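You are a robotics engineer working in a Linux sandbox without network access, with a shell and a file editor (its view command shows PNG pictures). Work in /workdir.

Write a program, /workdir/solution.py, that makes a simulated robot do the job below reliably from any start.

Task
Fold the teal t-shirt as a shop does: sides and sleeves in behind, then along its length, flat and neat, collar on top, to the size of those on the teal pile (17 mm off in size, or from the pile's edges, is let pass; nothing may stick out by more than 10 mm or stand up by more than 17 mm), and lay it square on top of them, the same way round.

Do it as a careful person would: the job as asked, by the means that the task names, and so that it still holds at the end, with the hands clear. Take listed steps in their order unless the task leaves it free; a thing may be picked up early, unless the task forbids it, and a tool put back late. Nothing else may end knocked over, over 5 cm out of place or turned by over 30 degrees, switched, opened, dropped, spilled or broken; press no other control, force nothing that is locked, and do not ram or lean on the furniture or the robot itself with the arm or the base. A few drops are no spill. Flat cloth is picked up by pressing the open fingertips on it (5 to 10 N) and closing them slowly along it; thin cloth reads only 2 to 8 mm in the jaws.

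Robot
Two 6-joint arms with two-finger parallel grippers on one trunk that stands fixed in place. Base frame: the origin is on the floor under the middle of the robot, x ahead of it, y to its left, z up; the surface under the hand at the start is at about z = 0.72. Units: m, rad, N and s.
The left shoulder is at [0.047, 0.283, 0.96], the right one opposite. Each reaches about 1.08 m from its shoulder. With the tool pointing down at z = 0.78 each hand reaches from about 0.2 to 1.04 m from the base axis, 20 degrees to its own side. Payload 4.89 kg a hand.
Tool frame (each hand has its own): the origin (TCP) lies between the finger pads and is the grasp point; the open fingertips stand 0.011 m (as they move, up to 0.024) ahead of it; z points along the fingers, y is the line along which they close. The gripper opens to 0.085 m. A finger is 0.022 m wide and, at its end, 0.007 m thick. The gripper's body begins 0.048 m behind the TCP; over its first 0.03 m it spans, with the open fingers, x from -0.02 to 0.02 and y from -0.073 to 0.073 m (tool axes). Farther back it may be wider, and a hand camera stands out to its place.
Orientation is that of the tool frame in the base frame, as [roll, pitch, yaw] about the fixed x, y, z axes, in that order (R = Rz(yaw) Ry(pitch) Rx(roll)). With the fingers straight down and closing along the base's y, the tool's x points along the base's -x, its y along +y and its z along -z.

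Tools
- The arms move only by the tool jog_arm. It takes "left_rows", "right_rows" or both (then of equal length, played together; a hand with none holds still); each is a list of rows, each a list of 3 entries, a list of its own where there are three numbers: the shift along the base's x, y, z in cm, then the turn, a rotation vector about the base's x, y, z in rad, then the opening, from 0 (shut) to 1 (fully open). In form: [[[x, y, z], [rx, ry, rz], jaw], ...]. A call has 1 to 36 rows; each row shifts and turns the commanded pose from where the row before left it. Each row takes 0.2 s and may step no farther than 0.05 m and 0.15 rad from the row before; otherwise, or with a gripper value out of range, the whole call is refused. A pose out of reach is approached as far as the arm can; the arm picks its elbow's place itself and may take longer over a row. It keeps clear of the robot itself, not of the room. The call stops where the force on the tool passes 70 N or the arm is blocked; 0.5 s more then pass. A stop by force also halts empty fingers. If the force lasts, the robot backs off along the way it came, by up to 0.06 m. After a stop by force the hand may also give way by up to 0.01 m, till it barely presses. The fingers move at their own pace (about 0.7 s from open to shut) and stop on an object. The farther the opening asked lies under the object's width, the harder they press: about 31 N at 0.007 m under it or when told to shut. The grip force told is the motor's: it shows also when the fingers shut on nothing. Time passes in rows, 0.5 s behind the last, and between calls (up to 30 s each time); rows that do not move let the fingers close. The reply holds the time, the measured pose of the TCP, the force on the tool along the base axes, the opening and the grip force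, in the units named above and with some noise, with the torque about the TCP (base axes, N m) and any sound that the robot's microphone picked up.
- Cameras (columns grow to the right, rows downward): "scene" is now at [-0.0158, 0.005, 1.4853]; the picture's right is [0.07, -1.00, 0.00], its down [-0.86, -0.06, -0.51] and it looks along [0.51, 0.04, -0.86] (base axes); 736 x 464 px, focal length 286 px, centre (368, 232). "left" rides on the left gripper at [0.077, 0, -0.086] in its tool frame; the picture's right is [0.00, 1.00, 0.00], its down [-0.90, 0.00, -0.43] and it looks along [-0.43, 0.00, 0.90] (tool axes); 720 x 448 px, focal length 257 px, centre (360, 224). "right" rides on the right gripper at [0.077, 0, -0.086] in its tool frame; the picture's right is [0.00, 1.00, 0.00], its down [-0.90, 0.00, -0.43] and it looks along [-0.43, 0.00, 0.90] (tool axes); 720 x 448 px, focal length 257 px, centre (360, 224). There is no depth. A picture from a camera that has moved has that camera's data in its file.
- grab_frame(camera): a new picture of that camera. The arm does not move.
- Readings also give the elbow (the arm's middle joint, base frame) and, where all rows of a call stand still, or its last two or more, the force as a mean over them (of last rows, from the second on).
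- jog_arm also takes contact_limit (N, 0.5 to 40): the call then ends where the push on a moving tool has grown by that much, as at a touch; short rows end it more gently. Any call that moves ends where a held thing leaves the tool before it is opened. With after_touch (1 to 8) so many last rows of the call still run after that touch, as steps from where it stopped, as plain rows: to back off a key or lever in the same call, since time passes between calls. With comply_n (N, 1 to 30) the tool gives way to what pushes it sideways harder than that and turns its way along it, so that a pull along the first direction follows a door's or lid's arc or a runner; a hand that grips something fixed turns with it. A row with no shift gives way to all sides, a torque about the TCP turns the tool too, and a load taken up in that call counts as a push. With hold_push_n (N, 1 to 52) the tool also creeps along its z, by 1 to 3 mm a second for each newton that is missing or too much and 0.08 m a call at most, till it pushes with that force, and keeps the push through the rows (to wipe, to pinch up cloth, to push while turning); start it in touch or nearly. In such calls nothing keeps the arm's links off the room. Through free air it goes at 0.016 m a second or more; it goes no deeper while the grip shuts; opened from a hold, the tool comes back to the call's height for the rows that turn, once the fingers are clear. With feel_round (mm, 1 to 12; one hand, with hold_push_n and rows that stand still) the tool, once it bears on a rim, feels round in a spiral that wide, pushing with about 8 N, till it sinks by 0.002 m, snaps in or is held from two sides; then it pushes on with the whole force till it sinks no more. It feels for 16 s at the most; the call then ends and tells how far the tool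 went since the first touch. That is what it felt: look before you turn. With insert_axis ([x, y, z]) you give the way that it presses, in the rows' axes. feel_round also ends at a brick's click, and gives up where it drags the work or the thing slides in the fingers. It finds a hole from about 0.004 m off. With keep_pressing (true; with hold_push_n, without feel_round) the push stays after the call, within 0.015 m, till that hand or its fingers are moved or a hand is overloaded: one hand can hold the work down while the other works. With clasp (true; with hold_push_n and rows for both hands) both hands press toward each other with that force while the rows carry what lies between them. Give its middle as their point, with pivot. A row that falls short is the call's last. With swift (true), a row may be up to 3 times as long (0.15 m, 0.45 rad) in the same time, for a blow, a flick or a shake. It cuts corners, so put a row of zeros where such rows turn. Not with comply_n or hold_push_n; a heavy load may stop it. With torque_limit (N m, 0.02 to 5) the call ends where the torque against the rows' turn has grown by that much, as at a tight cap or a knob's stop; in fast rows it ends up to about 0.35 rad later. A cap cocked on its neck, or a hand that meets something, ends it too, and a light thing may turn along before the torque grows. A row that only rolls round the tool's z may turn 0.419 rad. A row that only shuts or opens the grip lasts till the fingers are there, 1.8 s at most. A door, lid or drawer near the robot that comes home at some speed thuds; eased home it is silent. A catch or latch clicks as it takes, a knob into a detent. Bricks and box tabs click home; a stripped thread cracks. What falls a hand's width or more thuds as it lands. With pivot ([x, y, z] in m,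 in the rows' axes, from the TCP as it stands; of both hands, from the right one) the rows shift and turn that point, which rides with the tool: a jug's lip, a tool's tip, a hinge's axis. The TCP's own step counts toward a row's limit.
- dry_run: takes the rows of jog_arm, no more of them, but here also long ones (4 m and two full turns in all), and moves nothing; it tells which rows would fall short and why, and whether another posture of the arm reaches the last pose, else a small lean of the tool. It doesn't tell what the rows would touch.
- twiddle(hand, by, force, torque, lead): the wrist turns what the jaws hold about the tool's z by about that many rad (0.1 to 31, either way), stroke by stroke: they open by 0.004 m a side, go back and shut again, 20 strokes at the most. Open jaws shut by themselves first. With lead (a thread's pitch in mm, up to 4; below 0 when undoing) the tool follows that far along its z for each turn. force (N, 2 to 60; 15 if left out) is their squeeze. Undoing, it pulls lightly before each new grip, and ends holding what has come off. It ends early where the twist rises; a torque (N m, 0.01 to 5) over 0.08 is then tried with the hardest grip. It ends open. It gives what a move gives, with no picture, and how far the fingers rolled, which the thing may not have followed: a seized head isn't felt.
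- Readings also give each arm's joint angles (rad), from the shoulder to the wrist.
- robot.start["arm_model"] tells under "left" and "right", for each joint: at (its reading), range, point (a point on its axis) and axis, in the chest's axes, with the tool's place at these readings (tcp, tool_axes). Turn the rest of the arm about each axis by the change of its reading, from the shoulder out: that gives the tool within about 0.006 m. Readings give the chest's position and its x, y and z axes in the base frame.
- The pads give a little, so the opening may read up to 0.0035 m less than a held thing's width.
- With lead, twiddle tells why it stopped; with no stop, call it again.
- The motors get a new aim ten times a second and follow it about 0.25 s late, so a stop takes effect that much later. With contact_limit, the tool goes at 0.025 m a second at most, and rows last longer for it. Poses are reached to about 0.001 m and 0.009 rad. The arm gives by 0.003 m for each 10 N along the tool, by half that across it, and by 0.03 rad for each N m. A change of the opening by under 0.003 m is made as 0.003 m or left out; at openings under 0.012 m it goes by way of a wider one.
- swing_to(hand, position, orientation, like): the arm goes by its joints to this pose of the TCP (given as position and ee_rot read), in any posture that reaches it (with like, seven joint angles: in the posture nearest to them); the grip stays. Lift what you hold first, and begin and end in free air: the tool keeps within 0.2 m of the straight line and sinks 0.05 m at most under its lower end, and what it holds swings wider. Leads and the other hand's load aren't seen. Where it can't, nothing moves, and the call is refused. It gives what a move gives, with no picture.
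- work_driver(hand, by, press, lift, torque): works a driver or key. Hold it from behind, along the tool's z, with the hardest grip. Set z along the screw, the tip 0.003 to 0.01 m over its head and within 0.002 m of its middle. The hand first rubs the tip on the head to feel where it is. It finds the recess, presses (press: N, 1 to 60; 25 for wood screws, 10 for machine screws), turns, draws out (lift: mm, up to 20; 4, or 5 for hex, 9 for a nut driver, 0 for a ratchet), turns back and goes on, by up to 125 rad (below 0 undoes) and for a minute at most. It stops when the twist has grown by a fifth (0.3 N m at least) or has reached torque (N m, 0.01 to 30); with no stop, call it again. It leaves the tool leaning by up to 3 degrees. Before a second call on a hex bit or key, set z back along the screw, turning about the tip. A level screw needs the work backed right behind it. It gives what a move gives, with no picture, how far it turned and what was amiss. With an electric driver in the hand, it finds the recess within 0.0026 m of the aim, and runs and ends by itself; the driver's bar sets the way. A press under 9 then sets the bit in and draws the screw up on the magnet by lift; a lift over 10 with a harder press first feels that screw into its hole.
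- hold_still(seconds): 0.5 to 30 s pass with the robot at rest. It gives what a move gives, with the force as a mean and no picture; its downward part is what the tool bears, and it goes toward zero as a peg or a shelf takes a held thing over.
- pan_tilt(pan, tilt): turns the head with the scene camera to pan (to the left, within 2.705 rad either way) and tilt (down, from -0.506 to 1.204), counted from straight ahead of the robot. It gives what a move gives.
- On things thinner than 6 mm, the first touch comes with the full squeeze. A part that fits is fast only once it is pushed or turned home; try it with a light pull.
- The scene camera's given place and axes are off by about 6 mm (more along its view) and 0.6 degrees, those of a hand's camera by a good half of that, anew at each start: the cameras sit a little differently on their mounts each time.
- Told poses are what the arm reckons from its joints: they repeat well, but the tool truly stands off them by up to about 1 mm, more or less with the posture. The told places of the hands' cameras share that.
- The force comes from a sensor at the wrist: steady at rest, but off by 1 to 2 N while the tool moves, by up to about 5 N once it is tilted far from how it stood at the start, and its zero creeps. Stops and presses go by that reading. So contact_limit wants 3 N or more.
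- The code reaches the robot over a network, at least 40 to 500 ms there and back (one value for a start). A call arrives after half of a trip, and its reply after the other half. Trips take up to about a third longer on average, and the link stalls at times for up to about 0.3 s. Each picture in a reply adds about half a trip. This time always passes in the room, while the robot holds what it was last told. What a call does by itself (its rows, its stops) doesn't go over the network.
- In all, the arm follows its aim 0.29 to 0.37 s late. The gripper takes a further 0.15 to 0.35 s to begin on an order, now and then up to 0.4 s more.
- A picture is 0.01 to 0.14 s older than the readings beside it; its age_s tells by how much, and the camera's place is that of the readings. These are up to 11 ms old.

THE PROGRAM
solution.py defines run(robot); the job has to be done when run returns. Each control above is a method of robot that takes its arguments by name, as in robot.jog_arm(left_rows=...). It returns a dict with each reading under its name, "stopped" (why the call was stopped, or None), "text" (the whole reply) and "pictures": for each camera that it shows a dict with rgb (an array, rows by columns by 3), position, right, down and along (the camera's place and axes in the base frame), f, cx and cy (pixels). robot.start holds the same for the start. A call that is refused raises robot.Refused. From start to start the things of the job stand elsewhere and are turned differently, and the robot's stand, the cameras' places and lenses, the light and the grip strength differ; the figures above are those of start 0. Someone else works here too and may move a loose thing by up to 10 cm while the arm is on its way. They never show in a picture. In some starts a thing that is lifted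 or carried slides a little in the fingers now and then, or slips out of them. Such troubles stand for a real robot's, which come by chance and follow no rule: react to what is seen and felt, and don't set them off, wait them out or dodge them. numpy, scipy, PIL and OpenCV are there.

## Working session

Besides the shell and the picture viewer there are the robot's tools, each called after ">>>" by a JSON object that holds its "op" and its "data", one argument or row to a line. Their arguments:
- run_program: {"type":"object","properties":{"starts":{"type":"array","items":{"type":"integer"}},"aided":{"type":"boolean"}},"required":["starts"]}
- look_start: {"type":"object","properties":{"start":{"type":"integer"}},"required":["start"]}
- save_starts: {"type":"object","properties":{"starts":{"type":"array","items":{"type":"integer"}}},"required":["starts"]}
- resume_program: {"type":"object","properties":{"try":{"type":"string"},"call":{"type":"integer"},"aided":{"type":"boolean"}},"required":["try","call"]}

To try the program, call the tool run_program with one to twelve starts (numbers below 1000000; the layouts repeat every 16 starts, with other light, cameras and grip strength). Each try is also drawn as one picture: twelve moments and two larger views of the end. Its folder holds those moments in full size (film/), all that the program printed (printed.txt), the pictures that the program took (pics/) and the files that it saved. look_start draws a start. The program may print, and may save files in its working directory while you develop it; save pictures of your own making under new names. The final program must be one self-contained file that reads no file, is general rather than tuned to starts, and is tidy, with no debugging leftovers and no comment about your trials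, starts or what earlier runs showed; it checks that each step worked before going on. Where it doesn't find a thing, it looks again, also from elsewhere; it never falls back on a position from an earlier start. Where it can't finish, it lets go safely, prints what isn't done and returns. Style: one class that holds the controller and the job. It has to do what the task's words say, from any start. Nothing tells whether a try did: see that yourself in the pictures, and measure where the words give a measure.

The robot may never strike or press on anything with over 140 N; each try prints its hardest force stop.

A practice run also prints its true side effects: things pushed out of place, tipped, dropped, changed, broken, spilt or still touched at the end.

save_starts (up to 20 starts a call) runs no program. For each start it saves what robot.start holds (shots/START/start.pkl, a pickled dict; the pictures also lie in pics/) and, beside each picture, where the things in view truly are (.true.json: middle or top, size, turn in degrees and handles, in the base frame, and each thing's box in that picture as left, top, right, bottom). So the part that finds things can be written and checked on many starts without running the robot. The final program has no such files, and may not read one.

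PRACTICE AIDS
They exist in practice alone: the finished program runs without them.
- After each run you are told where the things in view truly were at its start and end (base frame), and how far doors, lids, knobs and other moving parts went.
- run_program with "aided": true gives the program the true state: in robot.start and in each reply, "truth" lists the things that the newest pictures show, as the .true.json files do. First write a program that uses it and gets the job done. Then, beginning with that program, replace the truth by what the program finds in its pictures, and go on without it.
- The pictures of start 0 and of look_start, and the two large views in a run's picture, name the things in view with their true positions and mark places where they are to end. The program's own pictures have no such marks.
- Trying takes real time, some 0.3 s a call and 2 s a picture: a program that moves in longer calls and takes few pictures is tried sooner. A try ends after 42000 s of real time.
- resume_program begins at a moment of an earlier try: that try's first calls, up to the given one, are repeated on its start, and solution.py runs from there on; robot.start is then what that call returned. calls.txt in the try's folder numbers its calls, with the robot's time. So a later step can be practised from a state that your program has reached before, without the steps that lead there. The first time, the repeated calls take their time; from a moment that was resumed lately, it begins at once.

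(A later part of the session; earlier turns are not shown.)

```bash
cd /workdir; cat dev/main.py
```

```text
"""Folds a t-shirt that lies back up, as a shop does, and lays it on the pile beside it."""
from collections import namedtuple

import cv2
import numpy as np
from scipy import ndimage
from scipy.optimize import least_squares
from scipy.spatial import cKDTree
from scipy.spatial.transform import Rotation

HANDS = ("left", "right")
SIDE = {"left": 1, "right": -1}
UP = np.array([0.0, 0.0, 1.0])
FINGERS_DOWN = np.diag([-1.0, 1.0, -1.0])
OPEN = 0.085

# Where the inner finger stands, the way from it to the cloth's edge, and the hand's yaw.
Grip = namedtuple("Grip", "point out yaw")
# A folded shirt seen from above; yaw points to its collar.
Box = namedtuple("Box", "centre yaw length width")


class NotDone(Exception):
    """The job can't be carried on."""


def heading(yaw):
    return np.array([np.cos(yaw), np.sin(yaw)])


def axes(yaw):
    """Rows: the directions ahead and to the left of a heading."""
    return np.array([heading(yaw), heading(yaw + np.pi / 2)])


def wrap(angle):
    return (angle + np.pi) % (2 * np.pi) - np.pi


def pose(point, z, yaw, gap, lean=(0.0, 0.0)):
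    """Place of the fingertips, yaw, opening, and the way and angle by which the wrist leans."""
    return np.r_[point, z, yaw, gap, lean]


def changed(old, shift=(0.0, 0.0), rise=0.0, gap=None):
    return pose(old[:2] + shift, old[2] + rise, old[3], old[4] if gap is None else gap, old[5:])


def outline_distance(points, corners):
    """Distance of each point from a closed polygon, signed by the side on which it lies."""
    sides = np.roll(corners, -1, 0) - corners
    offset = points[:, None] - corners
    along = np.clip((offset * sides).sum(2) / (sides * sides).sum(1), 0, 1)
    distance = np.linalg.norm(offset - along[..., None] * sides, axis=2)
    i, k = np.arange(len(points)), distance.argmin(1)
    return distance[i, k] * np.sign(offset[i, k, 1] * sides[k, 0] - offset[i, k, 0] * sides[k, 1])


class ShirtFolder:
    # Rough cut of half a t-shirt (along it from the hem, across from its middle); it is fitted to the pictures.
    CUT = np.array([[0.0, 0.165], [0.265, 0.165], [0.25, 0.205], [0.34, 0.26],
                    [0.40, 0.16], [0.438, 0.067], [0.45, 0.054], [0.435, 0.023]])
    HEM, ARMPIT, CUFF_LOW, CUFF_HIGH, SHOULDER, NECK_SIDE, NECK_POINT, NAPE = range(8)
    MOUNT_EDGE = 0.17      # the robot's own mounting plate reaches this far ahead
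    CLOTH = 0.003          # thickness of the open shirt
    BITE = 0.033           # how far inside an edge the inner finger stands
    GRID = 0.004           # cell of the top view

    def __init__(self, robot):
        self.robot = robot
        self.reply = robot.start
        self.table = 0.72
        self.poses = {}
        self.mount_error = {name: np.zeros(6) for name in ("scene",) + HANDS}
        self.origin, self.yaw, self.cut = None, None, self.CUT
        self.pile_points, self.pile_top, self.pile = None, None, None
        for hand in HANDS:
            self.adopt_reading(hand, OPEN)

    # ---- moving ----

    @staticmethod
    def finger_length(gap):
        """How far the fingertips stand ahead of the TCP; they swing on a parallelogram."""
        return 0.024 - 0.057 + np.sqrt(0.057 ** 2 - (gap / 2 - 0.006) ** 2)

    def tcp(self, p):
        turn = Rotation.from_rotvec([-p[6], p[5], 0]) * Rotation.from_rotvec(p[3] * UP)
        frame = turn.as_matrix() @ FINGERS_DOWN
        return p[:3] - frame[:, 2] * self.finger_length(p[4]), frame

    def adopt_reading(self, hand, gap=None, pressed=False):
        """Takes the measured pose for the commanded one; a pressing arm has given way a little."""
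        gap = self.poses[hand][4] if gap is None else gap
        position = np.array(self.reply[hand + "_position"])
        frame = Rotation.from_euler("xyz", self.reply[hand + "_ee_rot"]).as_matrix()
        if pressed:
            position[2] -= 0.00035 * max(self.reply[hand + "_contact_force"][2], 0)
        lean = -frame[:2, 2]
        lean = lean * np.arccos(np.clip(-frame[2, 2], -1, 1)) / max(np.linalg.norm(lean), 1e-9)
        upright = Rotation.from_rotvec([lean[1], -lean[0], 0]).as_matrix() @ frame
        joints = self.reply[hand + "_joint angles"]
        wound = SIDE[hand] * (joints[6] - joints[0])
        yaw = wound + wrap(np.arctan2(-upright[1, 0], -upright[0, 0]) - wound)
        tip = position + frame[:, 2] * self.finger_length(gap)
        self.poses[hand] = pose(tip[:2], tip[2], yaw, gap, lean)

    def path(self, legs):
        """Cuts legs into steps of one row each. A leg gives poses by hand and may give its least number of "rows"."""
        hands = [hand for hand in HANDS if any(hand in leg for leg in legs)]
        steps = [{hand: self.poses[hand] for hand in hands}]
        for leg in legs:
            start = steps[-1]
            change = {hand: leg.get(hand, start[hand]) - start[hand] for hand in hands}
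            count = leg.get("rows", 1)
            for c in change.values():
                turn = np.hypot(c[3], np.linalg.norm(c[5:]))
                count = max(count, (np.linalg.norm(c[:3]) + 0.024 * turn + 0.3 * abs(c[4])) / 0.044, turn / 0.125)
            for share in np.linspace(0, 1, int(np.ceil(count)) + 1)[1:]:
                steps.append({hand: start[hand] + share * change[hand] for hand in hands})
        return steps

    def rows(self, steps):
        rows = {}
        for hand in steps[0]:
            places = [self.tcp(step[hand]) for step in steps]
            rows[hand + "_rows"] = [
                [(100 * (new[0] - old[0])).tolist(), Rotation.from_matrix(new[1] @ old[1].T).as_rotvec().tolist(),
                 float(np.clip(step[hand][4] / OPEN, 0, 1))] for old, new, step in zip(places, places[1:], steps[1:])]
        return rows

    def falling_short(self, legs):
        steps = self.path(legs)
        picked = [steps[k] for k in np.unique(np.linspace(0, len(steps) - 1, 37).astype(int))]
        text = self.robot.dry_run(**self.rows(picked))["text"]
        return [hand for hand in steps[0] if hand + " hand would fall short" in text or "other arm" in text]

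    def move(self, *legs, **options):
        """Plays the legs; tells whether they ended at a touch that was asked for."""
        steps = self.path(legs)
        for first in range(0, len(steps) - 1, 36):
            part = steps[first:first + 37]
            self.reply = self.robot.jog_arm(**self.rows(part), **options)
            self.poses.update(part[-1])
            short = "out of reach" in self.reply["text"]
            if self.reply["stopped"] or short or options:
                for hand in part[-1]:
                    self.adopt_reading(hand, pressed=bool(options))
            if self.reply["stopped"] and "contact_limit" in options:
                return True
            if "left the tool" in str(self.reply["stopped"]) and all(p[4] > 0 for p in steps[-1].values()):
                return self.move(*legs, **options)
            if self.reply["stopped"] or short:
                raise NotDone("a move ended early: " + str(self.reply["stopped"] or "out of reach"))
        return False

    def feel_height(self, hand, point, highest, lowest):
        over = pose(point, highest, self.poses[hand][3], 0.03)
        self.move({hand: changed(over, rise=0.1)}, {hand: over}, {"rows": 2})
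        touched = self.move({hand: changed(over, rise=lowest - highest), "rows": (highest - lowest) / 0.0025}, contact_limit=4)
        height = self.reply[hand + "_position"][2] - self.finger_length(0.03)
        self.move({hand: changed(over, rise=0.1)})
        if not touched:
            raise NotDone("no surface was felt where one was seen")
        return height

    # ---- seeing ----

    @staticmethod
    def teal_mask(rgb):
        r, g, b = np.moveaxis(cv2.GaussianBlur(rgb.astype(np.float32), (0, 0), 0.8), 2, 0)
        mask = (g - r > 0.12 * (g + r) + 3) & (np.abs(b - g) < 0.6 * (g - r) + 2)
        mask = cv2.morphologyEx(mask.astype(np.uint8), cv2.MORPH_OPEN, np.ones((3, 3), np.uint8))
        return ndimage.binary_fill_holes(mask).astype(np.uint8)

    def edge_pixels(self, picture):
        """For each teal patch, the sub-pixel points where it borders on the wooden top."""
        mask, image = self.teal_mask(picture["rgb"]), picture["rgb"].astype(np.float32)
        steps = np.linspace(-3, 3, 25)
        patches = []
        for contour in cv2.findContours(mask, cv2.RETR_EXTERNAL, cv2.CHAIN_APPROX_NONE)[0]:
            if len(contour) < 80:
                continue
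            line = ndimage.gaussian_filter1d(contour[:, 0].astype(float), 1.5, axis=0, mode="wrap")
            tangent = np.roll(line, -2, 0) - np.roll(line, 2, 0)
            normal = np.c_[-tangent[:, 1], tangent[:, 0]] / (np.linalg.norm(tangent, axis=1)[:, None] + 1e-9)
            across = (line[:, None] + steps[None, :, None] * normal[:, None]).astype(np.float32)
            r, g, b = np.moveaxis(cv2.remap(image, across[..., 0], across[..., 1], cv2.INTER_LINEAR), 2, 0)
            teal = (g + b) / 2 - r
            inside = np.clip((teal - teal[:, -1:]) / np.maximum(teal[:, :1] - teal[:, -1:], 1), 0, 1).mean(1)
            points = line + normal * (6.25 * (inside - 0.5) + 0.6)[:, None] + 0.5
            wood = r[:, -1] - b[:, -1] > 0.11 * (r[:, -1] + b[:, -1]) + 4
            framed = ((points > 5) & (points < np.array(mask.shape[::-1]) - 5)).all(1)
            if (wood & framed).sum() > 20:
                patches.append(points[wood & framed])
        return patches

    def camera(self, picture, error=None):
        error = self.mount_error[picture["camera"]] if error is None else error
        frame = np.array([picture["right"], picture["down"], picture["along"]]).T
        return np.array(picture["position"]) + frame @ error[:3], frame @ Rotation.from_rotvec(error[3:]).as_matrix()

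    def on_plane(self, picture, pixels, z, error=None):
        place, frame = self.camera(picture, error)
        rays = np.c_[(pixels - (picture["cx"], picture["cy"])) / picture["f"], np.ones(len(pixels))] @ frame.T
        return (place + rays * (z - place[2]) / np.minimum(rays[:, 2:], -1e-3))[:, :2]

    def project(self, picture, points, z):
        place, frame = self.camera(picture)
        seen = (np.insert(points, 2, z, axis=-1) - place) @ frame
        return picture["f"] * seen[..., :2] / np.maximum(seen[..., 2:], 1e-3) + (picture["cx"] - 0.5, picture["cy"] - 0.5)

    def teal_at(self, picture, points, z):
        return cv2.remap(self.teal_mask(picture["rgb"]), self.project(picture, points, z).astype(np.float32), None, cv2.INTER_NEAREST)

    def picture(self, camera):
        return dict(self.robot.grab_frame(camera=camera)["pictures"][camera], camera=camera)

    def rest_pose(self, hand):
        return pose((0.48, 0.36 * SIDE[hand]), self.table + 0.28, -SIDE[hand] * np.pi / 4, OPEN)

    def look_down(self, hand, point, yaw, height):
        """A picture from straight above a point, the other hand out of the way."""
        legs = {other: self.rest_pose(other) for other in HANDS}
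        legs[hand] = pose(point + 0.045 * heading(yaw), self.table + height, yaw, OPEN, 0.25 * heading(yaw))
        self.move(legs, {"rows": 2})
        for each in HANDS:
            self.adopt_reading(each)
        return self.picture(hand)

    def edge_near(self, picture, point, z):
        patches = [self.on_plane(picture, pixels, z) for pixels in self.edge_pixels(picture)]
        patches = [points for points in patches if np.ptp(points, axis=0).min() > 0.1]
        if not patches:
            raise NotDone("no teal cloth is in view")
        points = min(patches, key=lambda points: np.linalg.norm((points.min(0) + points.max(0)) / 2 - point))
        hull = cv2.convexHull(points.astype(np.float32))[:, 0]
        return points[np.abs(outline_distance(points, hull)) < 0.022]

    def at(self, along, across):
        """Base frame place of a point given in the shirt's own axes."""
        return self.origin + np.array([along, across]) @ axes(self.yaw)

    @staticmethod
    def outline(origin, yaw, cut):
        return np.vstack([cut, cut[::-1] * (1, -1)]) @ axes(yaw) + origin

    def spot_things(self, picture):
        """Finds the open shirt and the pile roughly in one picture; tells whether both were there."""
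        cells = np.stack(np.meshgrid(np.arange(-0.1, 1.1, self.GRID), np.arange(-0.9, 0.9, self.GRID), indexing="ij"), -1)
        teal = self.teal_at(picture, cells, self.table) * (cells[..., 0] > self.MOUNT_EDGE)
        half, best = 90, (0.0,)
        for scale in (0.9, 1.0, 1.1):
            for yaw in np.radians(np.arange(-60, 61, 3)):
                start = -0.23 * scale * heading(yaw)
                corners = self.outline(start, yaw, scale * self.CUT) / self.GRID + half
                shape = cv2.fillPoly(np.zeros((2 * half + 1,) * 2, np.float32), [np.rint(corners[:, ::-1]).astype(np.int32)], 1)
                pattern = 2 * shape - cv2.dilate(shape, np.ones((13, 13), np.uint8))
                _, score, _, (j, i) = cv2.minMaxLoc(cv2.matchTemplate(teal.astype(np.float32), pattern / shape.sum(), cv2.TM_CCORR))
                if score > best[0]:
                    best = (score, cells[i + half, j + half] + start, yaw, scale * self.CUT)
        if best[0] < 0.7:
            return False
        self.origin, self.yaw, self.cut = best[1:]
        return True

    def measure_shirt(self):
        """Fits the shirt's outline, and with it the mounting errors of the hand cameras, to views from all round."""
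        middle = self.at(self.cut[self.NECK_POINT, 0] / 2, 0)
        views = []
        for ahead, aside, height, yaw in ((-0.03, 0.16, 0.35, 0.3), (0.04, 0.15, 0.31, 2.7), (0.0, 0.14, 0.19, 1.57)):
            self.move({hand: pose(middle + (ahead, aside * SIDE[hand]), self.table + height, -yaw * SIDE[hand], OPEN)
                       for hand in HANDS}, {"rows": 3})
            views += [self.picture(hand) for hand in HANDS]
        z = self.table + self.CLOTH
        rough = self.outline(self.origin, self.yaw, self.cut)
        edges = [np.vstack(self.edge_pixels(view) + [np.zeros((0, 2))]) for view in views]
        edges = [e[np.abs(outline_distance(self.on_plane(view, e, z), rough)) < 0.04][::4] for view, e in zip(views, edges)]

        def unpack(x):
            return x[:2], x[2], self.cut + np.r_[0, x[3:18]].reshape(-1, 2), dict(zip(HANDS, x[18:].reshape(2, 6)))

        def misfit(x):
            origin, yaw, cut, errors = unpack(x)
            points = np.vstack([self.on_plane(view, e, z, errors[view["camera"]]) for view, e in zip(views, edges)])
            return np.r_[outline_distance(points, self.outline(origin, yaw, cut)) / 0.001,
                         x[3:18] / 0.005, x[18:] / np.tile(np.repeat([0.003, 0.006], 3), 2)]

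        place = least_squares(lambda x: misfit(np.r_[x, np.zeros(27)]), np.r_[self.origin, self.yaw], loss="soft_l1", f_scale=3, max_nfev=15).x
        fit = least_squares(misfit, np.r_[place, np.zeros(27)], loss="soft_l1", f_scale=2, x_scale=0.01, max_nfev=12)
        fit = least_squares(misfit, fit.x, loss="cauchy", f_scale=2, x_scale=0.01, max_nfev=30)
< truncated lines 292-393 >
...(p, slide * ways[hand], 0.07, gap) for hand, p in held.items()},
                {hand: pose(p[:2] + slide * ways[hand], p[2] + 0.14, p[3], gap) for hand, p in held.items()}]
    COMB_RISE = 0.012

    # ---- the job ----

    SIDE_LEAN = 0.7
    SIDE_LAY = 0.010
    SLEEVE_LAY = 0.018
    def fold_side(self, far, shifts=(0, 0)):
        side = SIDE[far]
        near = HANDS[side > 0]
        ahead, across = axes(self.yaw) * [[1], [side]]
        low, high = self.cut[self.CUFF_LOW], self.cut[self.CUFF_HIGH]
        slant = np.arctan2(*(high - low)[::-1])
        out = across * np.cos(slant) - ahead * np.sin(slant)
        cuff = self.at(*(low + 0.7 * (high - low)) * (1, side))
        hem = self.at(0.045, side * self.cut[self.HEM, 1])
        hem = hem + ahead * max(self.MOUNT_EDGE + 0.058 - hem[0], 0) / ahead[0]
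        grips = {near: Grip(hem - (self.BITE - 0.001) * across, across, self.yaw + side * np.pi),
                 far: Grip(cuff - self.BITE * out, out, self.yaw + side * slant)}
        if not self.pinch(grips, 0.043, self.CLOTH):
            raise NotDone("the side was not caught")
        self.origin = self.origin + 0.005 * across
        grips = {hand: g._replace(point=g.point + 0.005 * across) for hand, g in grips.items()}
        half = self.pile.width / 2
        creases = {near: self.at(0, side * (half - 0.003) + shifts[0]), far: self.at(0, side * (half + 0.005) + shifts[1])}
        self.turn_over(grips, creases, across, {near: self.SIDE_LAY, far: self.SIDE_LAY if side > 0 else self.SLEEVE_LAY}, self.SIDE_LEAN)
        self.rest()

    def rest(self):
        """Takes each hand to its own side first, so that the arms don't meet."""
        goal = {hand: self.rest_pose(hand) for hand in HANDS}
        self.move({hand: np.r_[p[0], (p[1:] + goal[hand][1:]) / 2] for hand, p in self.poses.items()}, goal)

    def measure_first_fold(self):
        """Finds the shirt again by its open side; gives how far the folded edge is off, at the hem and at the sleeve."""
        middle = self.at(self.cut[self.NECK_POINT, 0] / 2, -0.03)
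        picture = self.look_down("right", middle, self.yaw + np.pi / 2, 0.36)
        points = np.vstack([self.on_plane(picture, pixels, self.table + self.CLOTH) for pixels in self.edge_pixels(picture)])
        u, v = axes(self.yaw) @ (points - self.origin).T
        known = points[(v < 0.05) & (np.abs(outline_distance(points, self.outline(self.origin, self.yaw, self.cut))) < 0.025)]
        fit = least_squares(lambda x: outline_distance(known, self.outline(x[:2], x[2], self.cut)), np.r_[self.origin, self.yaw], loss="soft_l1", f_scale=0.001)
        print('M half', axes(self.yaw) @ (fit.x[:2] - self.origin), fit.x[2] - self.yaw, np.median(np.abs(fit.fun)), end=' ')
        self.origin, self.yaw = fit.x[:2], fit.x[2]
        u, v = axes(self.yaw) @ (points - self.origin).T
        edge = (v > 0.04) & (u > 0.03) & (u < self.cut[self.SHOULDER, 0] - 0.01)
        line = np.polyfit(u[edge], v[edge], 1)
        off = np.polyval(line, [0.045, 0.33]) - self.pile.width / 2 - 0.003
        print(off, np.abs(np.polyval(line, u[edge]) - v[edge]).max())
        self.rest()
        return off

    def measure_strip(self):
        middle = self.at(self.cut[self.NECK_POINT, 0] / 2, 0)
        picture = self.look_down("right", middle, self.yaw + np.pi / 2, 0.34)
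        points = self.edge_near(picture, middle, self.table + 0.005)
        strip = self.fit_box(points, self.yaw)
        self.origin, self.yaw = strip.centre - heading(strip.yaw) * strip.length / 2, strip.yaw
        return strip, (points - self.origin) @ axes(self.yaw).T

    def slide(self, spots, shift):
        """Slides the shirt over the table under the pressed fingertips; spots gives each hand's place and yaw."""
        down = {hand: pose(point, self.table + self.CLOTH, yaw, 0.04) for hand, (point, yaw) in spots.items()}
        self.move({hand: changed(p, rise=0.12) for hand, p in down.items()},
                  {hand: changed(p, rise=0.03) for hand, p in down.items()}, dict(down, rows=3))
        self.move({}, dict({hand: changed(p, shift) for hand, p in down.items()}, rows=np.linalg.norm(shift) / 0.015), hold_push_n=4)
        self.move({hand: changed(self.poses[hand], rise=0.14) for hand in HANDS}, {hand: self.rest_pose(hand) for hand in HANDS})
        self.origin = self.origin + shift
        print('M expected', self.origin, self.yaw)
        self.measure_shirt()
        print('M got', self.origin, self.yaw)
        self.move({hand: self.rest_pose(hand) for hand in HANDS})

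    def make_room(self):
        """Slides the shirt away from the robot's mount and from the pile where the hands would not get at its edges."""
        shoulder = self.cut[self.SHOULDER, 0] - 0.04
        ahead = heading(self.yaw)
        shift = (self.MOUNT_EDGE + 0.072 - min(self.at(0, v)[0] for v in (-0.07, 0.07))) / ahead[0]
        if shift > 0.005:
            self.slide({hand: (self.at(shoulder, 0.11 * SIDE[hand]), self.yaw) for hand in HANDS}, shift * ahead)
        edge = [self.at(u, -self.cut[self.HEM, 1]) for u in (0.03, 0.07)] + [self.at(*self.cut[k] * (1, -1)) for k in (self.CUFF_LOW, self.CUFF_HIGH)]
        edge[2] = (edge[2] + edge[3]) / 2
        shift = 0.055 - cKDTree(self.pile_points).query(edge)[0].min()
        if shift > 0.008:
            self.slide({"left": (self.at(shoulder - 0.035, 0.19), self.yaw), "right": (self.at(0.06, 0.125), self.yaw + np.pi)}, shift * axes(self.yaw)[1])

    @staticmethod
    def register(points, reference, shift):
        """The shift and the turn about the origin that take the reference outline to the points."""
        tree = cKDTree(reference)
        fit = least_squares(lambda x: tree.query((points - x[:2]) @ axes(x[2]).T)[0], np.r_[shift, 0], loss="soft_l1", f_scale=0.002, x_scale=(1, 1, 5), diff_step=None)
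        return fit.x[:2], fit.x[2], np.median(fit.fun)

    CROSS_LEAN = 0.55
    CROSS_BITE = 0.032
    CROSS_V = 0.065
    CROSS_LAY = 0.02
    def fold_length(self):
        strip, points = self.measure_strip()
        print('M strip', strip)
        hem = np.median(points[(points[:, 0] < 0.03) & (np.abs(points[:, 1]) < 0.07), 0])

        def grips():
            return {hand: Grip(self.at(hem + self.CROSS_BITE, SIDE[hand] * self.CROSS_V), -heading(self.yaw), self.yaw - SIDE[hand] * np.pi / 2) for hand in HANDS}

        if not self.pinch(grips(), self.CROSS_BITE + 0.012, 0.004, tilt=0.06):
            raise NotDone("the hem was not caught")
        held, ahead = dict(self.poses), heading(self.yaw)
        back = min(min(p[0] for p in held.values()) - self.MOUNT_EDGE - 0.035, 0.075)
        self.move(*[dict({hand: changed(p, along * ahead, rise) for hand, p in held.items()}, rows=rows)
                    for along, rise, rows in ((0, 0.06, 3), (-back, 0.15, 5), (0.09 - back, 0.145, 3))])
        views = [self.picture(hand) for hand in HANDS]
        seen = np.vstack([self.on_plane(view, pixels, self.table + 0.004) for view in views for pixels in self.edge_pixels(view)])
        seen = (seen - self.origin) @ axes(self.yaw).T
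        seen = seen[(np.abs(seen[:, 1]) < strip.width / 2 + 0.025) & (seen[:, 0] < strip.length + 0.01)]
        end = np.percentile(seen[:, 0], 99.5)
        shift, turn, misfit = self.register(seen[seen[:, 0] > end - 0.17], points, (end - strip.length, 0))
        print('M pulled', shift, turn, misfit)
        self.origin, self.yaw = self.at(*shift), self.yaw + turn
        room = self.far_limit - 0.04 - max(self.at(strip.length, v)[0] for v in (-self.CROSS_V, self.CROSS_V))
        crease = self.at(strip.length - self.pile.length + 0.001, 0)
        self.turn_over(grips(), dict.fromkeys(HANDS, crease), -heading(self.yaw), dict.fromkeys(HANDS, self.CROSS_LAY),
                       min(np.arctan(room / 0.18), self.CROSS_LEAN), 0.5, 0.026)

    @staticmethod
    def lean_limit(hand, point, way):
        """How far the wrist may lean along a way before it comes too near its own shoulder; below 0 it has to lean back."""
        leans = np.arange(-0.6, 1.0, 0.01)
        wrists = point + 0.266 * np.sin(leans)[:, None] * way
        near = np.linalg.norm(wrists - (0.06, 0.42 * SIDE[hand]), axis=1) < 0.28 + 0.025 * np.maximum(leans, 0)
        entering = near[1:] & ~near[:-1]
        return leans[entering.argmax()] if entering.any() else leans[-1]

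    def clear_of_base(self, point):
        return (-min(self.lean_limit("right", point, np.array([-1.0, 0.0])), 0), 0)

    def pat(self, spots, yaw, gap, z, force=10):
        """Presses the cloth down at each spot with the fingertips."""
        first = pose(spots[0], z + 0.1, yaw, gap, self.clear_of_base(spots[0]))
        legs = [{"right": first}]
        for spot in spots:
            down = pose(spot, z + 0.009, yaw, gap, self.clear_of_base(spot))
            self.move(*legs, {"right": changed(down, rise=0.04)}, {"right": down, "rows": 2})
            self.move({"right": down, "rows": 2}, hold_push_n=force)
            legs = [{"right": changed(down, rise=0.04)}, {}]
        self.move({"right": changed(down, rise=0.1)})

    @staticmethod
    def left_arm_span(p):
        """Distance from the left shoulder to the first wrist joint in a pose; the arm has 0.817 m."""
        up = Rotation.from_rotvec([-p[6], p[5], 0]).apply(UP)
        wrist = p[:3] + 0.266 * up - (0.06, 0.42, 0.96)
        distance = np.linalg.norm(wrist[:2])
        plane = heading(np.arctan2(wrist[1], wrist[0]) + np.arcsin(0.127 / distance))
        link = np.array([up[2], -up[:2] @ plane])
        return np.linalg.norm([np.sqrt(distance ** 2 - 0.127 ** 2), wrist[2]] - 0.1 * link / np.linalg.norm(link))

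    SPIN_FORCE, SPIN_AT, SPIN_YAW = 4, 0.0, np.pi / 2
    def turn_round(self, box):
        """Spins the folded shirt under two fingertips until its collar points at the robot."""
        turn = -np.pi - box.yaw - 0.15
        down = pose(box.centre + self.SPIN_AT * heading(box.yaw), self.table + 0.012, box.yaw + self.SPIN_YAW, 0.08)
        goal = pose((min(down[0], self.far_limit - 0.23), down[1]), down[2], down[3] + turn, 0.08)
        self.move({"right": changed(down, rise=0.1)}, {"right": changed(down, rise=0.04)}, {"right": down, "rows": 3})
        self.move({"right": down, "rows": 2}, {"right": goal}, hold_push_n=self.SPIN_FORCE)
        self.move({"right": changed(goal, rise=0.1)})
        return self.measure_packet(goal[:2], np.pi, self.table + 0.008)[0]

    CARRY_BITE, CARRY_TILT, CARRY_V, CARRY_PRESS = 0.035, 0.18, 0.065, 8
    OVER, LAY, RELEASE, COMB, LEAN, STRETCH = 0.015, 0.014, 0.045, 0.02, 0.9, 0.005
    END_LEAN = 0.3
    spread = 0.0
    def over_pile(self, box, along, rise, gap=0.0):
        """Both hands holding the fold, so far ahead of where they are to end and so high above the pile."""
        ahead, left = axes(self.pile.yaw)
        middle = self.pile.centre + ahead * (self.CARRY_BITE - self.STRETCH - box.length / 2 + along - gap / 2)
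        points = {hand: middle + SIDE[hand] * (self.CARRY_V + 0.001) * left for hand in HANDS}
        over_mount = 5 * (min(point[0] for point in points.values()) - self.MOUNT_EDGE - 0.05)
        lean = min(self.lean_limit("right", points["right"], -ahead), over_mount, self.END_LEAN + 3.5 * along, self.LEAN)
        z = self.pile_top + rise + gap / 2 * abs(np.sin(lean))
        way = points["right"] - (0.06, -0.42)
        wound_up = 3.0 + np.arctan2(way[1], way[0]) - np.arcsin(min(0.127 / np.linalg.norm(way), 0.46))
        leg = {"right": pose(points["right"], z, min(self.pile.yaw + np.pi / 2, wound_up), gap, -self.spread * left - lean * ahead)}
        for aside in np.arange(self.spread, 0.36, 0.02):
            leg["left"] = pose(points["left"], z, self.pile.yaw - np.pi / 2, gap, aside * left - lean * ahead)
            if self.left_arm_span(leg["left"]) < 0.808:
                break
        return leg

    def laying_legs(self, box):
        hang = box.length - self.CARRY_BITE + 0.012
        farthest = hang + self.OVER
        while self.left_arm_span(self.over_pile(box, farthest, hang + 0.025)["left"]) > 0.81:
            farthest -= 0.002
        print('M farthest', farthest - hang)
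        legs = [dict(self.over_pile(box, farthest, hang + 0.025), rows=14), {"rows": 3}]
        for share in np.linspace(0, 1, 11):
            x, z = (np.sin(share * np.pi / 2) + share) / 2, (np.cos(share * np.pi / 2) + 1 - share) / 2
            legs.append(self.over_pile(box, farthest + x * (0.015 - farthest), 0.024 + (hang - 0.032) * z))
        return legs + [dict(self.over_pile(box, 0, 0.022), rows=2), self.over_pile(box, 0, self.LAY)]

    def lay_on_pile(self, box):
        out, left = axes(box.yaw - np.pi)
        yaw = wrap(box.yaw - np.pi)
        grips = {hand: Grip(box.centre + out * (box.length / 2 - self.CARRY_BITE) + SIDE[hand] * self.CARRY_V * left, out, yaw - SIDE[hand] * np.pi / 2) for hand in HANDS}
        if not self.pinch(grips, self.CARRY_BITE + 0.014, 0.004 + 0.02 * self.CARRY_TILT, self.CARRY_PRESS, self.CARRY_TILT):
            raise NotDone("the folded shirt was not caught")
        hang = box.length - self.CARRY_BITE + 0.012
        self.move(*[dict({hand: pose(g.point - along * hang * out, z, g.yaw, 0) for hand, g in grips.items()}, rows=rows)
                    for along, z, rows in ((0.33, self.table + 0.56 * hang, 5), (0.7, self.table + 0.94 * hang, 4), (0.7, self.pile_top + hang + 0.025, 3))])
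        self.picture('scene')
        legs = self.laying_legs(box)
        self.move(*legs[:2]); self.picture('scene'); self.picture('left')
        self.move(*legs[2:])
        self.picture('right')
        gap = self.RELEASE - self.COMB / 2
        self.move(dict(self.over_pile(box, 0, self.LAY, self.RELEASE), rows=4), {"rows": 2},
                  dict(self.over_pile(box, -self.COMB, self.LAY + 0.012, gap), rows=3), self.over_pile(box, -self.COMB, 0.12, gap))

    def measure_packet(self, near, yaw, z):
        picture = self.look_down("right", near, 0.0, 0.3)
        points = self.edge_near(picture, near, z)
        return self.fit_box(points, yaw), points

    def survey(self):
        if not self.spot_things(dict(self.robot.start["pictures"]["scene"], camera="scene")):
            raise NotDone("no shirt")
        self.move({hand: self.rest_pose(hand) for hand in HANDS})
        self.table = self.feel_height("left", self.at(0.15, 0.225), self.table + 0.025, self.table - 0.03)
        if not self.measure_shirt():
            raise NotDone("no fit")
        self.far_limit = self.outline(self.origin, self.yaw, self.cut)[:, 0].max() + 0.025
        self.measure_pile(self.spot_pile(self.views + [dict(self.robot.start["pictures"]["scene"], camera="scene")]), True)
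        self.pile_top = self.feel_height("right", self.pile.centre, self.table + 0.09, self.table + 0.005)
        self.measure_pile(self.pile.centre, True)
        self.move({hand: self.rest_pose(hand) for hand in HANDS})
```

```bash
cd /workdir; sed -n 288,396p dev/main.py
```

```text
        place = least_squares(lambda x: misfit(np.r_[x, np.zeros(27)]), np.r_[self.origin, self.yaw], loss="soft_l1", f_scale=3, max_nfev=15).x
        fit = least_squares(misfit, np.r_[place, np.zeros(27)], loss="soft_l1", f_scale=2, x_scale=0.01, max_nfev=12)
        fit = least_squares(misfit, fit.x, loss="cauchy", f_scale=2, x_scale=0.01, max_nfev=30)
        if np.median(np.abs(fit.fun)) > 1.2:
            return False
        self.origin, self.yaw, self.cut, errors = unpack(fit.x)
        self.mount_error.update(errors)
        self.views = views
        return True

    def spot_pile(self, pictures):
        cells = np.stack(np.meshgrid(np.arange(self.MOUNT_EDGE, 0.9, self.GRID), np.arange(-0.9, 0.9, self.GRID), indexing="ij"), -1)
        shirt = outline_distance(cells.reshape(-1, 2), self.outline(self.origin, self.yaw, self.cut)).reshape(cells.shape[:2]) < 0.008
        patches = []
        for picture in pictures:
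            teal = cv2.morphologyEx(self.teal_at(picture, cells, self.table) * ~shirt, cv2.MORPH_OPEN, np.ones((11, 11), np.uint8))
            labels, count = ndimage.label(teal)
            patches += [cells[labels == label] for label in range(1, count + 1)]
        patches = [points for points in patches if 0.012 < len(points) * self.GRID ** 2 < 0.1]
        return max(patches, key=len).mean(0) if patches else None

    @staticmethod
    def fit_box(points, yaw=None):
        """The rectangle of a folded shirt; without a yaw, the end with the neck's hollow is taken for the collar."""
        known = yaw is not None
        if not known:
            _, (a, b), degrees = cv2.minAreaRect(points.astype(np.float32))
            yaw = np.radians(degrees) + (np.pi / 2 if b > a else 0)
        for _ in range(3):
            u, v = axes(yaw) @ points.T
            middle_u, middle_v = (u.min() + u.max()) / 2, (v.min() + v.max()) / 2
            flank = np.abs(u - middle_u) < 0.36 * np.ptp(u)
            lines = [np.polyfit(u[flank & side] - middle_u, v[flank & side], 1) for side in (v > middle_v, v < middle_v)]
            used, yaw = yaw, yaw + np.arctan((lines[0][0] + lines[1][0]) / 2)
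        middle_v, width = (lines[0][1] + lines[1][1]) / 2, lines[0][1] - lines[1][1]
        spine = np.abs(v - middle_v) < 0.1 * width
        if not known and u.max() - u[spine].max() < u[spine].min() - u.min():
            yaw += np.pi
        return Box(np.array([middle_u, middle_v]) @ axes(used), wrap(yaw), np.ptp(u), width)

    def without_shirt(self, picture):
        """The picture with the open shirt painted over in the colour of wood."""
        corners = self.project(picture, self.outline(self.origin, self.yaw, self.cut), self.table + self.CLOTH)
        rgb, corners = picture["rgb"].copy(), [np.rint(corners).astype(np.int32)]
        cv2.fillPoly(rgb, corners, (130, 100, 60))
        cv2.polylines(rgb, corners, True, (130, 100, 60), 3)
        return dict(picture, rgb=rgb)

    def measure_pile(self, near, shirt_open=False):
        for _ in range(3):
            picture = self.look_down("right", near, 0.0, 0.36)
            if shirt_open:
                picture = self.without_shirt(picture)
            z = self.table + 0.03 if self.pile_top is None else self.pile_top - 0.015
            self.pile_points = self.edge_near(picture, near, z)
            self.pile = self.fit_box(self.pile_points)
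            if np.linalg.norm(self.pile.centre - near) < 0.02:
                return
            near = self.pile.centre

    # ---- handling cloth ----

    def pinch(self, grips, gap, thickness, press=7, tilt=0.0):
        """Presses the open fingertips on the cloth and closes them along it, the inner finger staying in place."""
        down = {hand: pose(g.point + g.out * gap / 2, self.table + thickness, g.yaw, gap, tilt * g.out) for hand, g in grips.items()}
        self.move({hand: changed(p, rise=0.12) for hand, p in down.items()},
                  {hand: changed(p, rise=0.03) for hand, p in down.items()}, dict(down, rows=3))
        shut = {hand: changed(down[hand], -g.out * (gap / 2 - 0.002), gap=0) for hand, g in grips.items()}
        self.move({}, dict(shut, rows=gap / 0.0068), {}, hold_push_n=press)
        return all(self.reply[hand + "_finger_gap"] > 0.001 for hand in grips)

    def turn_over(self, grips, creases, across, lays, lean, done=0.0, gap=0.022):
        """Carries the held edge over the crease (a point of it for each hand), the cloth hanging straight under the hands,
        and lets it go. The wrists lean as far as the arms allow, so that the edge comes down flat."""
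        reach = {hand: (g.point - creases[hand]) @ across for hand, g in grips.items()}
        ways = {hand: g.out - 2 * (g.out @ across) * across for hand, g in grips.items()}
        count = 2 * int(np.ceil(max(reach.values()) / 0.026))
        leans = {hand: min(lean, self.lean_limit(hand, g.point - 2 * reach[hand] * across + 0.035 * ways[hand], ways[hand]) - 0.06) for hand, g in grips.items()}

        def plan(spare):
            legs = []
            for share in np.linspace(0, 1, count + 1)[max(1, int(done * count)):]:
                legs.append({})
                for hand, g in grips.items():
                    skew = np.arcsin(g.out[0] * across[1] - g.out[1] * across[0])
                    z = self.table + self.CLOTH + share * (lays[hand] - self.CLOTH) + self.ARCH * reach[hand] * (1 - abs(2 * share - 1))
                    legs[-1][hand] = pose(g.point - 2 * share * reach[hand] * across, z, g.yaw + 2 * share * skew, 0, share * (leans[hand] + spare) * ways[hand])
            return legs, self.comb_out(legs[-1], ways, gap=gap)

        for _ in range(6):
            cramped = self.falling_short(sum(plan(0.06), []))
            if not cramped:
                break
            leans.update({hand: leans[hand] - 0.13 for hand in cramped})
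        print('M lean', leans)
        for legs in plan(0):
            self.move(*legs)

    ARCH = 0.8
    def comb_out(self, held, ways, slide=0.035, gap=0.022):
        """Legs that open a little and draw the fingers off over the edge, which combs out the pinched pleat."""
        return [{hand: changed(p, rise=0.006, gap=gap) for hand, p in held.items()},
                dict({hand: changed(p, rise=0.007, gap=gap) for hand, p in held.items()}, rows=2),
                dict({hand: changed(p, slide * ways[hand], self.COMB_RISE, gap) for hand, p in held.items()}, rows=3),
                {hand: changed(p, slide * ways[hand], 0.07, gap) for hand, p in held.items()},
                {hand: pose(p[:2] + slide * ways[hand], p[2] + 0.14, p[3], gap) for hand, p in held.items()}]
    COMB_RISE = 0.012
```

```bash
cd /workdir/dev; for f in trace.py mk.py mkr.py r1.py e7.py e8.py x2.py s2.py tv.py air.py util.py pick.py mont.py; do echo "=== $f"; cat $f; done
```

```text
=== trace.py
import time, pickle, traceback
np.set_printoptions(precision=4, suppress=True, linewidth=200)
class Traced:
    def __init__(s, robot):
        s.r = robot; s.start = robot.start; s.Refused = robot.Refused; s.n = 0; s.t0 = time.time()
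    def __getattr__(s, name):
        def call(**kw):
            o = getattr(s.r, name)(**kw); s.n += 1
            who = [f.name for f in traceback.extract_stack()[:-1] if f.name not in ('move', 'picture')][-2:]
            line = f"#{s.n} {name} {'/'.join(who)} t={o.get('t')} real={time.time()-s.t0:.0f} {o.get('stopped') or ''}"
            if name == 'jog_arm':
                for h in HANDS:
                    if h + '_rows' in kw: line += f" | {h[0]} {o[h+'_position']} F{o[h+'_contact_force']} g{o[h+'_finger_gap']} {o[h+'_grip_force']}"
            print(line)
            if name == 'grab_frame':
                for t in o.get('truth') or []:
                    if t['name'] == 'teal t-shirt': print('   TRUE', {k: v for k, v in t.items() if k not in ('name', 'box')})
            return o
        return call
def keep(s, tag):
    st = {k: getattr(s, k) for k in ('table', 'mount_error', 'origin', 'yaw', 'cut', 'pile_top')}
    st['pile'] = tuple(s.pile); st['gaps'] = {h: s.poses[h][4] for h in HANDS}; st['call'] = s.robot.n
    pickle.dump(st, open(f'state_{tag}.pkl', 'wb')); print('KEEP', tag, s.robot.n, s.origin, s.yaw)
def run(robot):
    try: experiment(Traced(robot), which(robot))
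    except Exception: traceback.print_exc(file=__import__('sys').stdout)
    print(' ' * 3500)
=== mk.py
import sys,pickle,glob
# builds a development solution.py: base + experiment files + a table that tells the practice start
tab={}
for f in glob.glob('/workdir/shots/*/start.pkl'):
    d=pickle.load(open(f,'rb')); tab[int(f.split('/')[-2])]=d['head pan, tilt']
src=''.join(open('/workdir/dev/'+f).read()+'\n' for f in sys.argv[1:])
src+=f"\nTAB={tab}\ndef which(robot):\n    return min(TAB,key=lambda k:np.abs(np.array(TAB[k])-robot.start['head pan, tilt']).sum())\n"
open('/workdir/solution.py','w').write(src)
=== mkr.py
# mkr.py run tag files... : builds a development solution.py that goes on from a kept state
import sys,pickle,numpy as np
st=pickle.load(open(f'/workdir/runs/{sys.argv[1]}/state_{sys.argv[2]}.pkl','rb'))
src=''.join(open('/workdir/dev/'+f).read()+'\n' for f in sys.argv[3:])
src+=f'''
def which(robot): return 0
def restored(robot):
    st = pickle.loads({pickle.dumps(st)!r})
    s = ShirtFolder(robot)
    for h, g in st.pop('gaps').items(): s.adopt_reading(h, g)
    st['pile'] = Box(*st['pile']); s.__dict__.update(st)
    return s
'''
open('/workdir/solution.py','w').write(src); print('call',st['call'])
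=== r1.py
def spin(s, centre, yaw, turn, force, gap=0.08, shift=(0, 0)):
    down = pose(centre, s.table + 0.012, yaw, gap)
    s.move({'right': changed(down, rise=0.1)}, {'right': changed(down, rise=0.04)}, {'right': down, 'rows': 3})
    s.move({'right': down, 'rows': 2}, {'right': pose(centre + shift, down[2], yaw + turn, gap)}, hold_push_n=force)
    s.move({'right': changed(s.poses['right'], rise=0.1)})
def experiment(robot, k):
    s = restored(robot)
    box = s.measure_packet(s.at(0.34, 0), s.yaw, s.table + 0.008)[0]; print('M packet', box)
    turn = -np.pi - box.yaw
    spin(s, box.centre, box.yaw + np.pi / 2, turn, 4)
    box = s.measure_packet(box.centre, box.yaw + turn, s.table + 0.008)[0]; print('M packet', box)
=== e7.py
P={0: ([0.375, -0.444], -28.0), 1: ([0.43, -0.378], -28.0), 2: ([0.337, -0.272], 2.0), 3: ([0.527, -0.438], -24.0), 4: ([0.375, -0.397], 3.0), 5: ([0.5, -0.449], 5.0), 6: ([0.394, -0.455], 4.0), 7: ([0.462, -0.446], -7.0), 8: ([0.419, -0.368], -5.0), 9: ([0.36, -0.528], 28.0), 10: ([0.427, -0.501], -7.0), 11: ([0.469, -0.328], -2.0), 12: ([0.459, -0.457], -29.0), 13: ([0.404, -0.307], -21.0), 14: ([0.502, -0.411], 4.0), 15: ([0.466, -0.547], -23.0)}

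def experiment(robot, k):
    s = ShirtFolder(robot); s.rest(); s.pile_top = 0.76
    s.move({h: pose((0.42, 0.062 * SIDE[h]), 0.99, -SIDE[h] * np.pi / 2, 0.005) for h in HANDS})
    for k, (c, yaw) in P.items():
      for s.spread in (0, 0.04, 0.08, 0.12, 0.18, 0.25):
        box = s.pile = Box(np.array(c), np.radians(yaw), 0.225, 0.182); gap = s.RELEASE - s.COMB / 2
        legs = s.laying_legs(box) + [s.over_pile(box, 0, s.LAY, s.RELEASE), s.over_pile(box, -s.COMB, s.LAY + 0.012, gap), s.over_pile(box, -s.COMB, 0.12, gap)]
        steps = s.path(legs); picked = [steps[i] for i in np.unique(np.linspace(0, len(steps) - 1, 37).astype(int))]
        t = robot.r.dry_run(**s.rows(picked))['text']
        if 'every' in t: break
      print('D', k, s.spread, t[:300])
=== e8.py
def experiment(robot, k):
    s = ShirtFolder(robot)
    P = {0: dict(), 1: dict(CARRY_BITE=0.03, RELEASE=0.04), 2: dict(COMB=0.015, PRE=1), 3: dict(LEAN=0.6, RELEASE=0.04, PRE=2), 4: dict(OVER=0.06), 5: dict(LEAN=0.5, OVER=0.06, CARRY_BITE=0.03, RELEASE=0.035),
         9: dict(PRE=2, OVER=0.05), 10: dict(CARRY_BITE=0.05, RELEASE=0.06), 12: dict(PRE=1, CARRY_BITE=0.03, OVER=0.05), 13: dict(COMB=0.0, LAY=0.01), 14: dict(PRE=2, CARRY_BITE=0.024, CARRY_TILT=0.2, RELEASE=0.035), 15: dict(CARRY_TILT=0.3, OVER=0.05)}[k]
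    s.__dict__.update(P); print('PAR', P)
    s.survey(); keep(s, 'survey')
    s.make_room()
    s.fold_side('left')
    off = s.measure_first_fold()
    s.fold_side('right', np.clip(off, -0.01, 0.01)); keep(s, 'strip')
    s.fold_length(); s.measure_pile(s.pile.centre); box = s.measure_packet(s.at(0.34, 0), s.yaw, s.table + 0.008)[0]; print('M packet', box); keep(s, 'packet')
    stereo(s, box.centre, s.table)
    if P.get('PRE'):
        if P['PRE'] == 1: s.pat([box.centre + np.array([0.016 - box.length / 2, v]) @ axes(box.yaw) for v in (-0.042, -0.014, 0.014, 0.042)], box.yaw, 0.075, s.table, 12)
        else: s.pat([box.centre + np.array([0.012 - box.length / 2, v]) @ axes(box.yaw) for v in np.linspace(-0.08, 0.08, 6)], box.yaw + np.pi / 2, 0.006, s.table, 12)
        box = s.measure_packet(box.centre, s.yaw, s.table + 0.008)[0]; print('M patted', box); stereo(s, box.centre, s.table)
    s.lay_on_pile(box); keep(s, 'laid')
    print('M final', s.measure_packet(s.pile.centre, s.pile.yaw, s.pile_top)[0], s.pile); stereo(s, s.pile.centre, s.pile_top)
    box = s.pile
    s.pat([box.centre + np.array([0.014 - box.length / 2, v]) @ axes(box.yaw) for v in (0, -0.07, 0.07)], box.yaw - np.pi / 2, 0.006, s.pile_top, 8)
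    print('M final', s.measure_packet(s.pile.centre, s.pile.yaw, s.pile_top)[0], s.pile); stereo(s, s.pile.centre, s.pile_top)
    s.rest()
=== x2.py
def stereo(s, c, z):
    for d in ((0, -0.04), (0, 0.0), (0, 0.04), (0.04, 0)):
        p = c + d + (0, 0.045); p[0] = max(p[0], 0.35 + d[0])
        s.move({'right': pose(p, z + 0.14, np.pi / 2, OPEN, (0, 0.25))}, {'rows': 2}); s.picture('right')
=== s2.py
# compact summary
import sys,glob,re
for d in sorted(glob.glob(f'/workdir/runs/{sys.argv[1]}*'),key=lambda d:int(re.findall(r'start(\d+)',d)[0])):
    L=open(d+'/printed.txt').read().split('\n'); out=[d.split('start')[-1]]
    tops=[]
    for i,l in enumerate(L):
        c=re.sub(r'np\.float64|array|Box|[()\']','',l); n=[float(x) for x in re.findall(r'-?\d+\.\d*(?:e-?\d+)?',c)]
        if l.startswith('PAR'): out.append(c[4:].replace('CARRY_','').replace(': ','='))
        if l.startswith('M half'): out.append('half %.0f/%.0f'%(n[4]*1e3,n[5]*1e3))
        if l.startswith(('M strip','M packet','M patted')): out.append('%s %.0fx%.0f'%(l.split()[1][:3],n[3]*1e3,n[4]*1e3))
        if ' grab_frame ' in l and ('measure_packet' in l or 'measure_strip' in l) and 'top_z' in L[i+1]: tops.append('%.0f'%(1000*float(re.findall(r"'top_z': ([\d.]+)",L[i+1])[0])))
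        if 'Error' in l or 'NotDone:' in l or 'Refused:' in l: out.append('!! '+[x for x in L[:i] if x.startswith('#')][-1][:50]+c[-90:])
    out.append('top '+' '.join(tops)); out.append('gap '+' '.join('/'.join('%.1f'%(1000*float(g)) for g in re.findall(r' g(0\.\d+)',l)) for l in L if '/pinch' in l and 'jog' in l and not re.search(r' g0\.0[2-8]',l))[15:])
    print(' | '.join(out))
=== tv.py
# tv.py runprefix cols res half_x half_y spec...   spec = function name in printed.txt (and :index); top views of those pictures
import sys,glob,re
from util import *
import main
pre,cols,res,hx,hy=sys.argv[1],int(sys.argv[2]),float(sys.argv[3]),float(sys.argv[4]),float(sys.argv[5])
ims=[]
ds=sorted(sum([glob.glob(f'/workdir/runs/{p}' + ('' if 'start' in p else '*')) for p in pre.split(',')],[]),key=lambda d:(d.split('_')[0],int(re.findall(r'start(\d+)',d)[0])))
for spec in sys.argv[6:]:
  name,idx,z=(spec.split(':')+['0.73'])[:3]
  for d in ds:
    L=[l for l in open(d+'/printed.txt') if ' grab_frame ' in l]; F=[f for f in sorted(glob.glob(d+'/pics/*.png'))][-len(L):]
    m=[f for l,f in zip(L,F) if name in l]
    shape=(int(round(2*hx/res)),int(round(2*hy/res)),3)
    try: p=loadpic(m[int(idx)])
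    except Exception: ims.append(np.zeros(shape,np.uint8)); continue
    c=p['position']; yaw=0; pile=float(z)>0.755
    if pile:
        t=truth(int(re.findall(r'start(\d+)',d)[0])%16)[1]; c=t['centre']; yaw=np.radians(t['yaw']+90)
    U,V=np.meshgrid(hx-res*np.arange(shape[0]),hy-res*np.arange(shape[1]),indexing='ij'); P=np.stack([U,V],-1)@main.axes(yaw)+c[:2]
    uv=proj(p,np.insert(P,2,float(z),axis=-1)).astype(np.float32)-0.5; im=cv2.remap(p['rgb'],uv[...,0],uv[...,1],cv2.INTER_CUBIC)
    g=np.median(im[shape[0]//3:2*shape[0]//3,shape[1]//3:2*shape[1]//3,1]); im=np.clip(im*(150/max(g,60)),0,255).astype(np.uint8)
    if pile: cv2.rectangle(im,(int((hy-0.0945)/res),int((hx-0.1145)/res)),(int((hy+0.0945)/res),int((hx+0.1145)/res)),(255,0,0),1)
    cv2.putText(im,d.split('/')[-1].replace('_start',' '),(3,14),0,0.5,(0,0,0),1); ims.append(im)
while len(ims)%cols: ims.append(ims[0]*0)
save('t',np.vstack([np.hstack(ims[i:i+cols]) for i in range(0,len(ims),cols)]))
=== air.py
class Air(ShirtFolder):
    def move(self, *legs, **options):
        if getattr(self, 'air', False): options = {}
        try: r = super().move(*legs, **options)
        except NotDone:
            print('M', [l for l in self.reply['text'].split('\n') if 'reach' in l]); raise
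        for h in HANDS:
            e = np.linalg.norm(self.tcp(self.poses[h])[0] - self.reply[h + '_position'])
            if e > 0.005 and not options: print('M off', h, e)
        return r
    def pinch(self, *a, **k):
        super().pinch(*a, **k); return True
    def measure_strip(self):
        self.look_down("right", self.at(0.225, 0), self.yaw + np.pi / 2, 0.34)
        return Box(self.at(0.225, 0), self.yaw, 0.45, 0.187), np.array([[0, 0.0], [0, 0.01]])
    def register(self, *a): return (-0.11, 0), 0, 0
    def measure_packet(self, near, yaw, z):
        self.look_down("right", near, np.pi / 2, 0.3)
        return Box(self.at(0.335, 0), self.yaw, 0.225, 0.19), None
def experiment(robot, k):
    s = Air(robot)
    s.survey(); s.air = True; s.table += 0.025; s.pile_top += 0.025
    s.origin = s.origin + heading(s.yaw) * max(0, s.MOUNT_EDGE + 0.072 - min(s.at(0, v)[0] for v in (-0.07, 0.07)))
    s.fold_side('left'); s.fold_side('right')
    s.fold_length(); box = s.measure_packet(s.at(0.335, 0), s.yaw, s.table + 0.008)[0]
    s.pat([box.centre + np.array([-0.1, v]) @ axes(box.yaw) for v in (-0.045, 0.045)], box.yaw + np.pi, 0.08, s.table)
    s.rest()
    s.lay_on_pile(box); box = s.pile
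    s.measure_packet(box.centre, s.yaw, s.table + 0.008)
    s.pat([box.centre + np.array([-0.1, v]) @ axes(box.yaw) for v in (-0.08, 0, 0.08)], box.yaw + np.pi / 2, 0.015, s.pile_top)
    s.pat([box.centre + np.array([-0.1, v]) @ axes(box.yaw) for v in (-0.045, 0.045)], box.yaw, 0.08, s.pile_top)
    s.rest(); print('M all')
=== util.py
import numpy as np, cv2, pickle, json
def load(s): return pickle.load(open(f'/workdir/shots/{s}/start.pkl','rb'))
def truth(s): return json.load(open(f'/workdir/shots/{s}/pics/000_scene.true.json'))['things']
def loadpic(path):
    p=json.load(open(path[:-4]+'.json'))
    for k in ('position','right','down','along'): p[k]=np.array(p[k])
    p['rgb']=cv2.imread(path)[:,:,::-1].copy(); return p
def proj(p,P):
    d=np.asarray(P)-p['position']; z=d@p['along']
    return np.stack([p['cx']+p['f']*(d@p['right'])/z,p['cy']+p['f']*(d@p['down'])/z],-1)
def top(p,z=0.72,x=(0.1,0.85),y=(-0.75,0.5),res=0.001):
    X,Y=np.meshgrid(np.arange(x[1],x[0],-res),np.arange(y[1],y[0],-res),indexing='ij')
    uv=proj(p,np.stack([X,Y,np.full_like(X,z)],-1)).astype(np.float32)-0.5
    return cv2.remap(p['rgb'],uv[...,0],uv[...,1],cv2.INTER_CUBIC)
def save(n,im): cv2.imwrite(f'/workdir/pics/{n}.png',im[:,:,::-1] if im.ndim==3 else im)
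=== pick.py
# pick.py run name idx... : prints the files of pictures taken in a function
import sys,glob
d='/workdir/runs/'+sys.argv[1]
L=[l for l in open(d+'/printed.txt') if ' grab_frame ' in l]; F=sorted(glob.glob(d+'/pics/*.png'))[-len(L):]
m=[f for l,f in zip(L,F) if sys.argv[2] in l]
print(' '.join(m[int(i)] for i in sys.argv[3:]) if len(sys.argv)>3 else ' '.join(m))
=== mont.py
import sys,cv2,numpy as np,glob
# mont.py cols scale files...
cols=int(sys.argv[1]); sc=float(sys.argv[2]); fs=sys.argv[3:]
ims=[]
for f in fs:
    im=cv2.imread(f); im=cv2.resize(im,(int(720*sc),int(448*sc)),interpolation=cv2.INTER_AREA)
    cv2.putText(im,f.split('/')[-1],(4,14),0,0.45,(0,0,255),1); ims.append(im)
while len(ims)%cols: ims.append(ims[0]*0)
cv2.imwrite('/workdir/pics/m.png',np.vstack([np.hstack(ims[i:i+cols]) for i in range(0,len(ims),cols)]))
```

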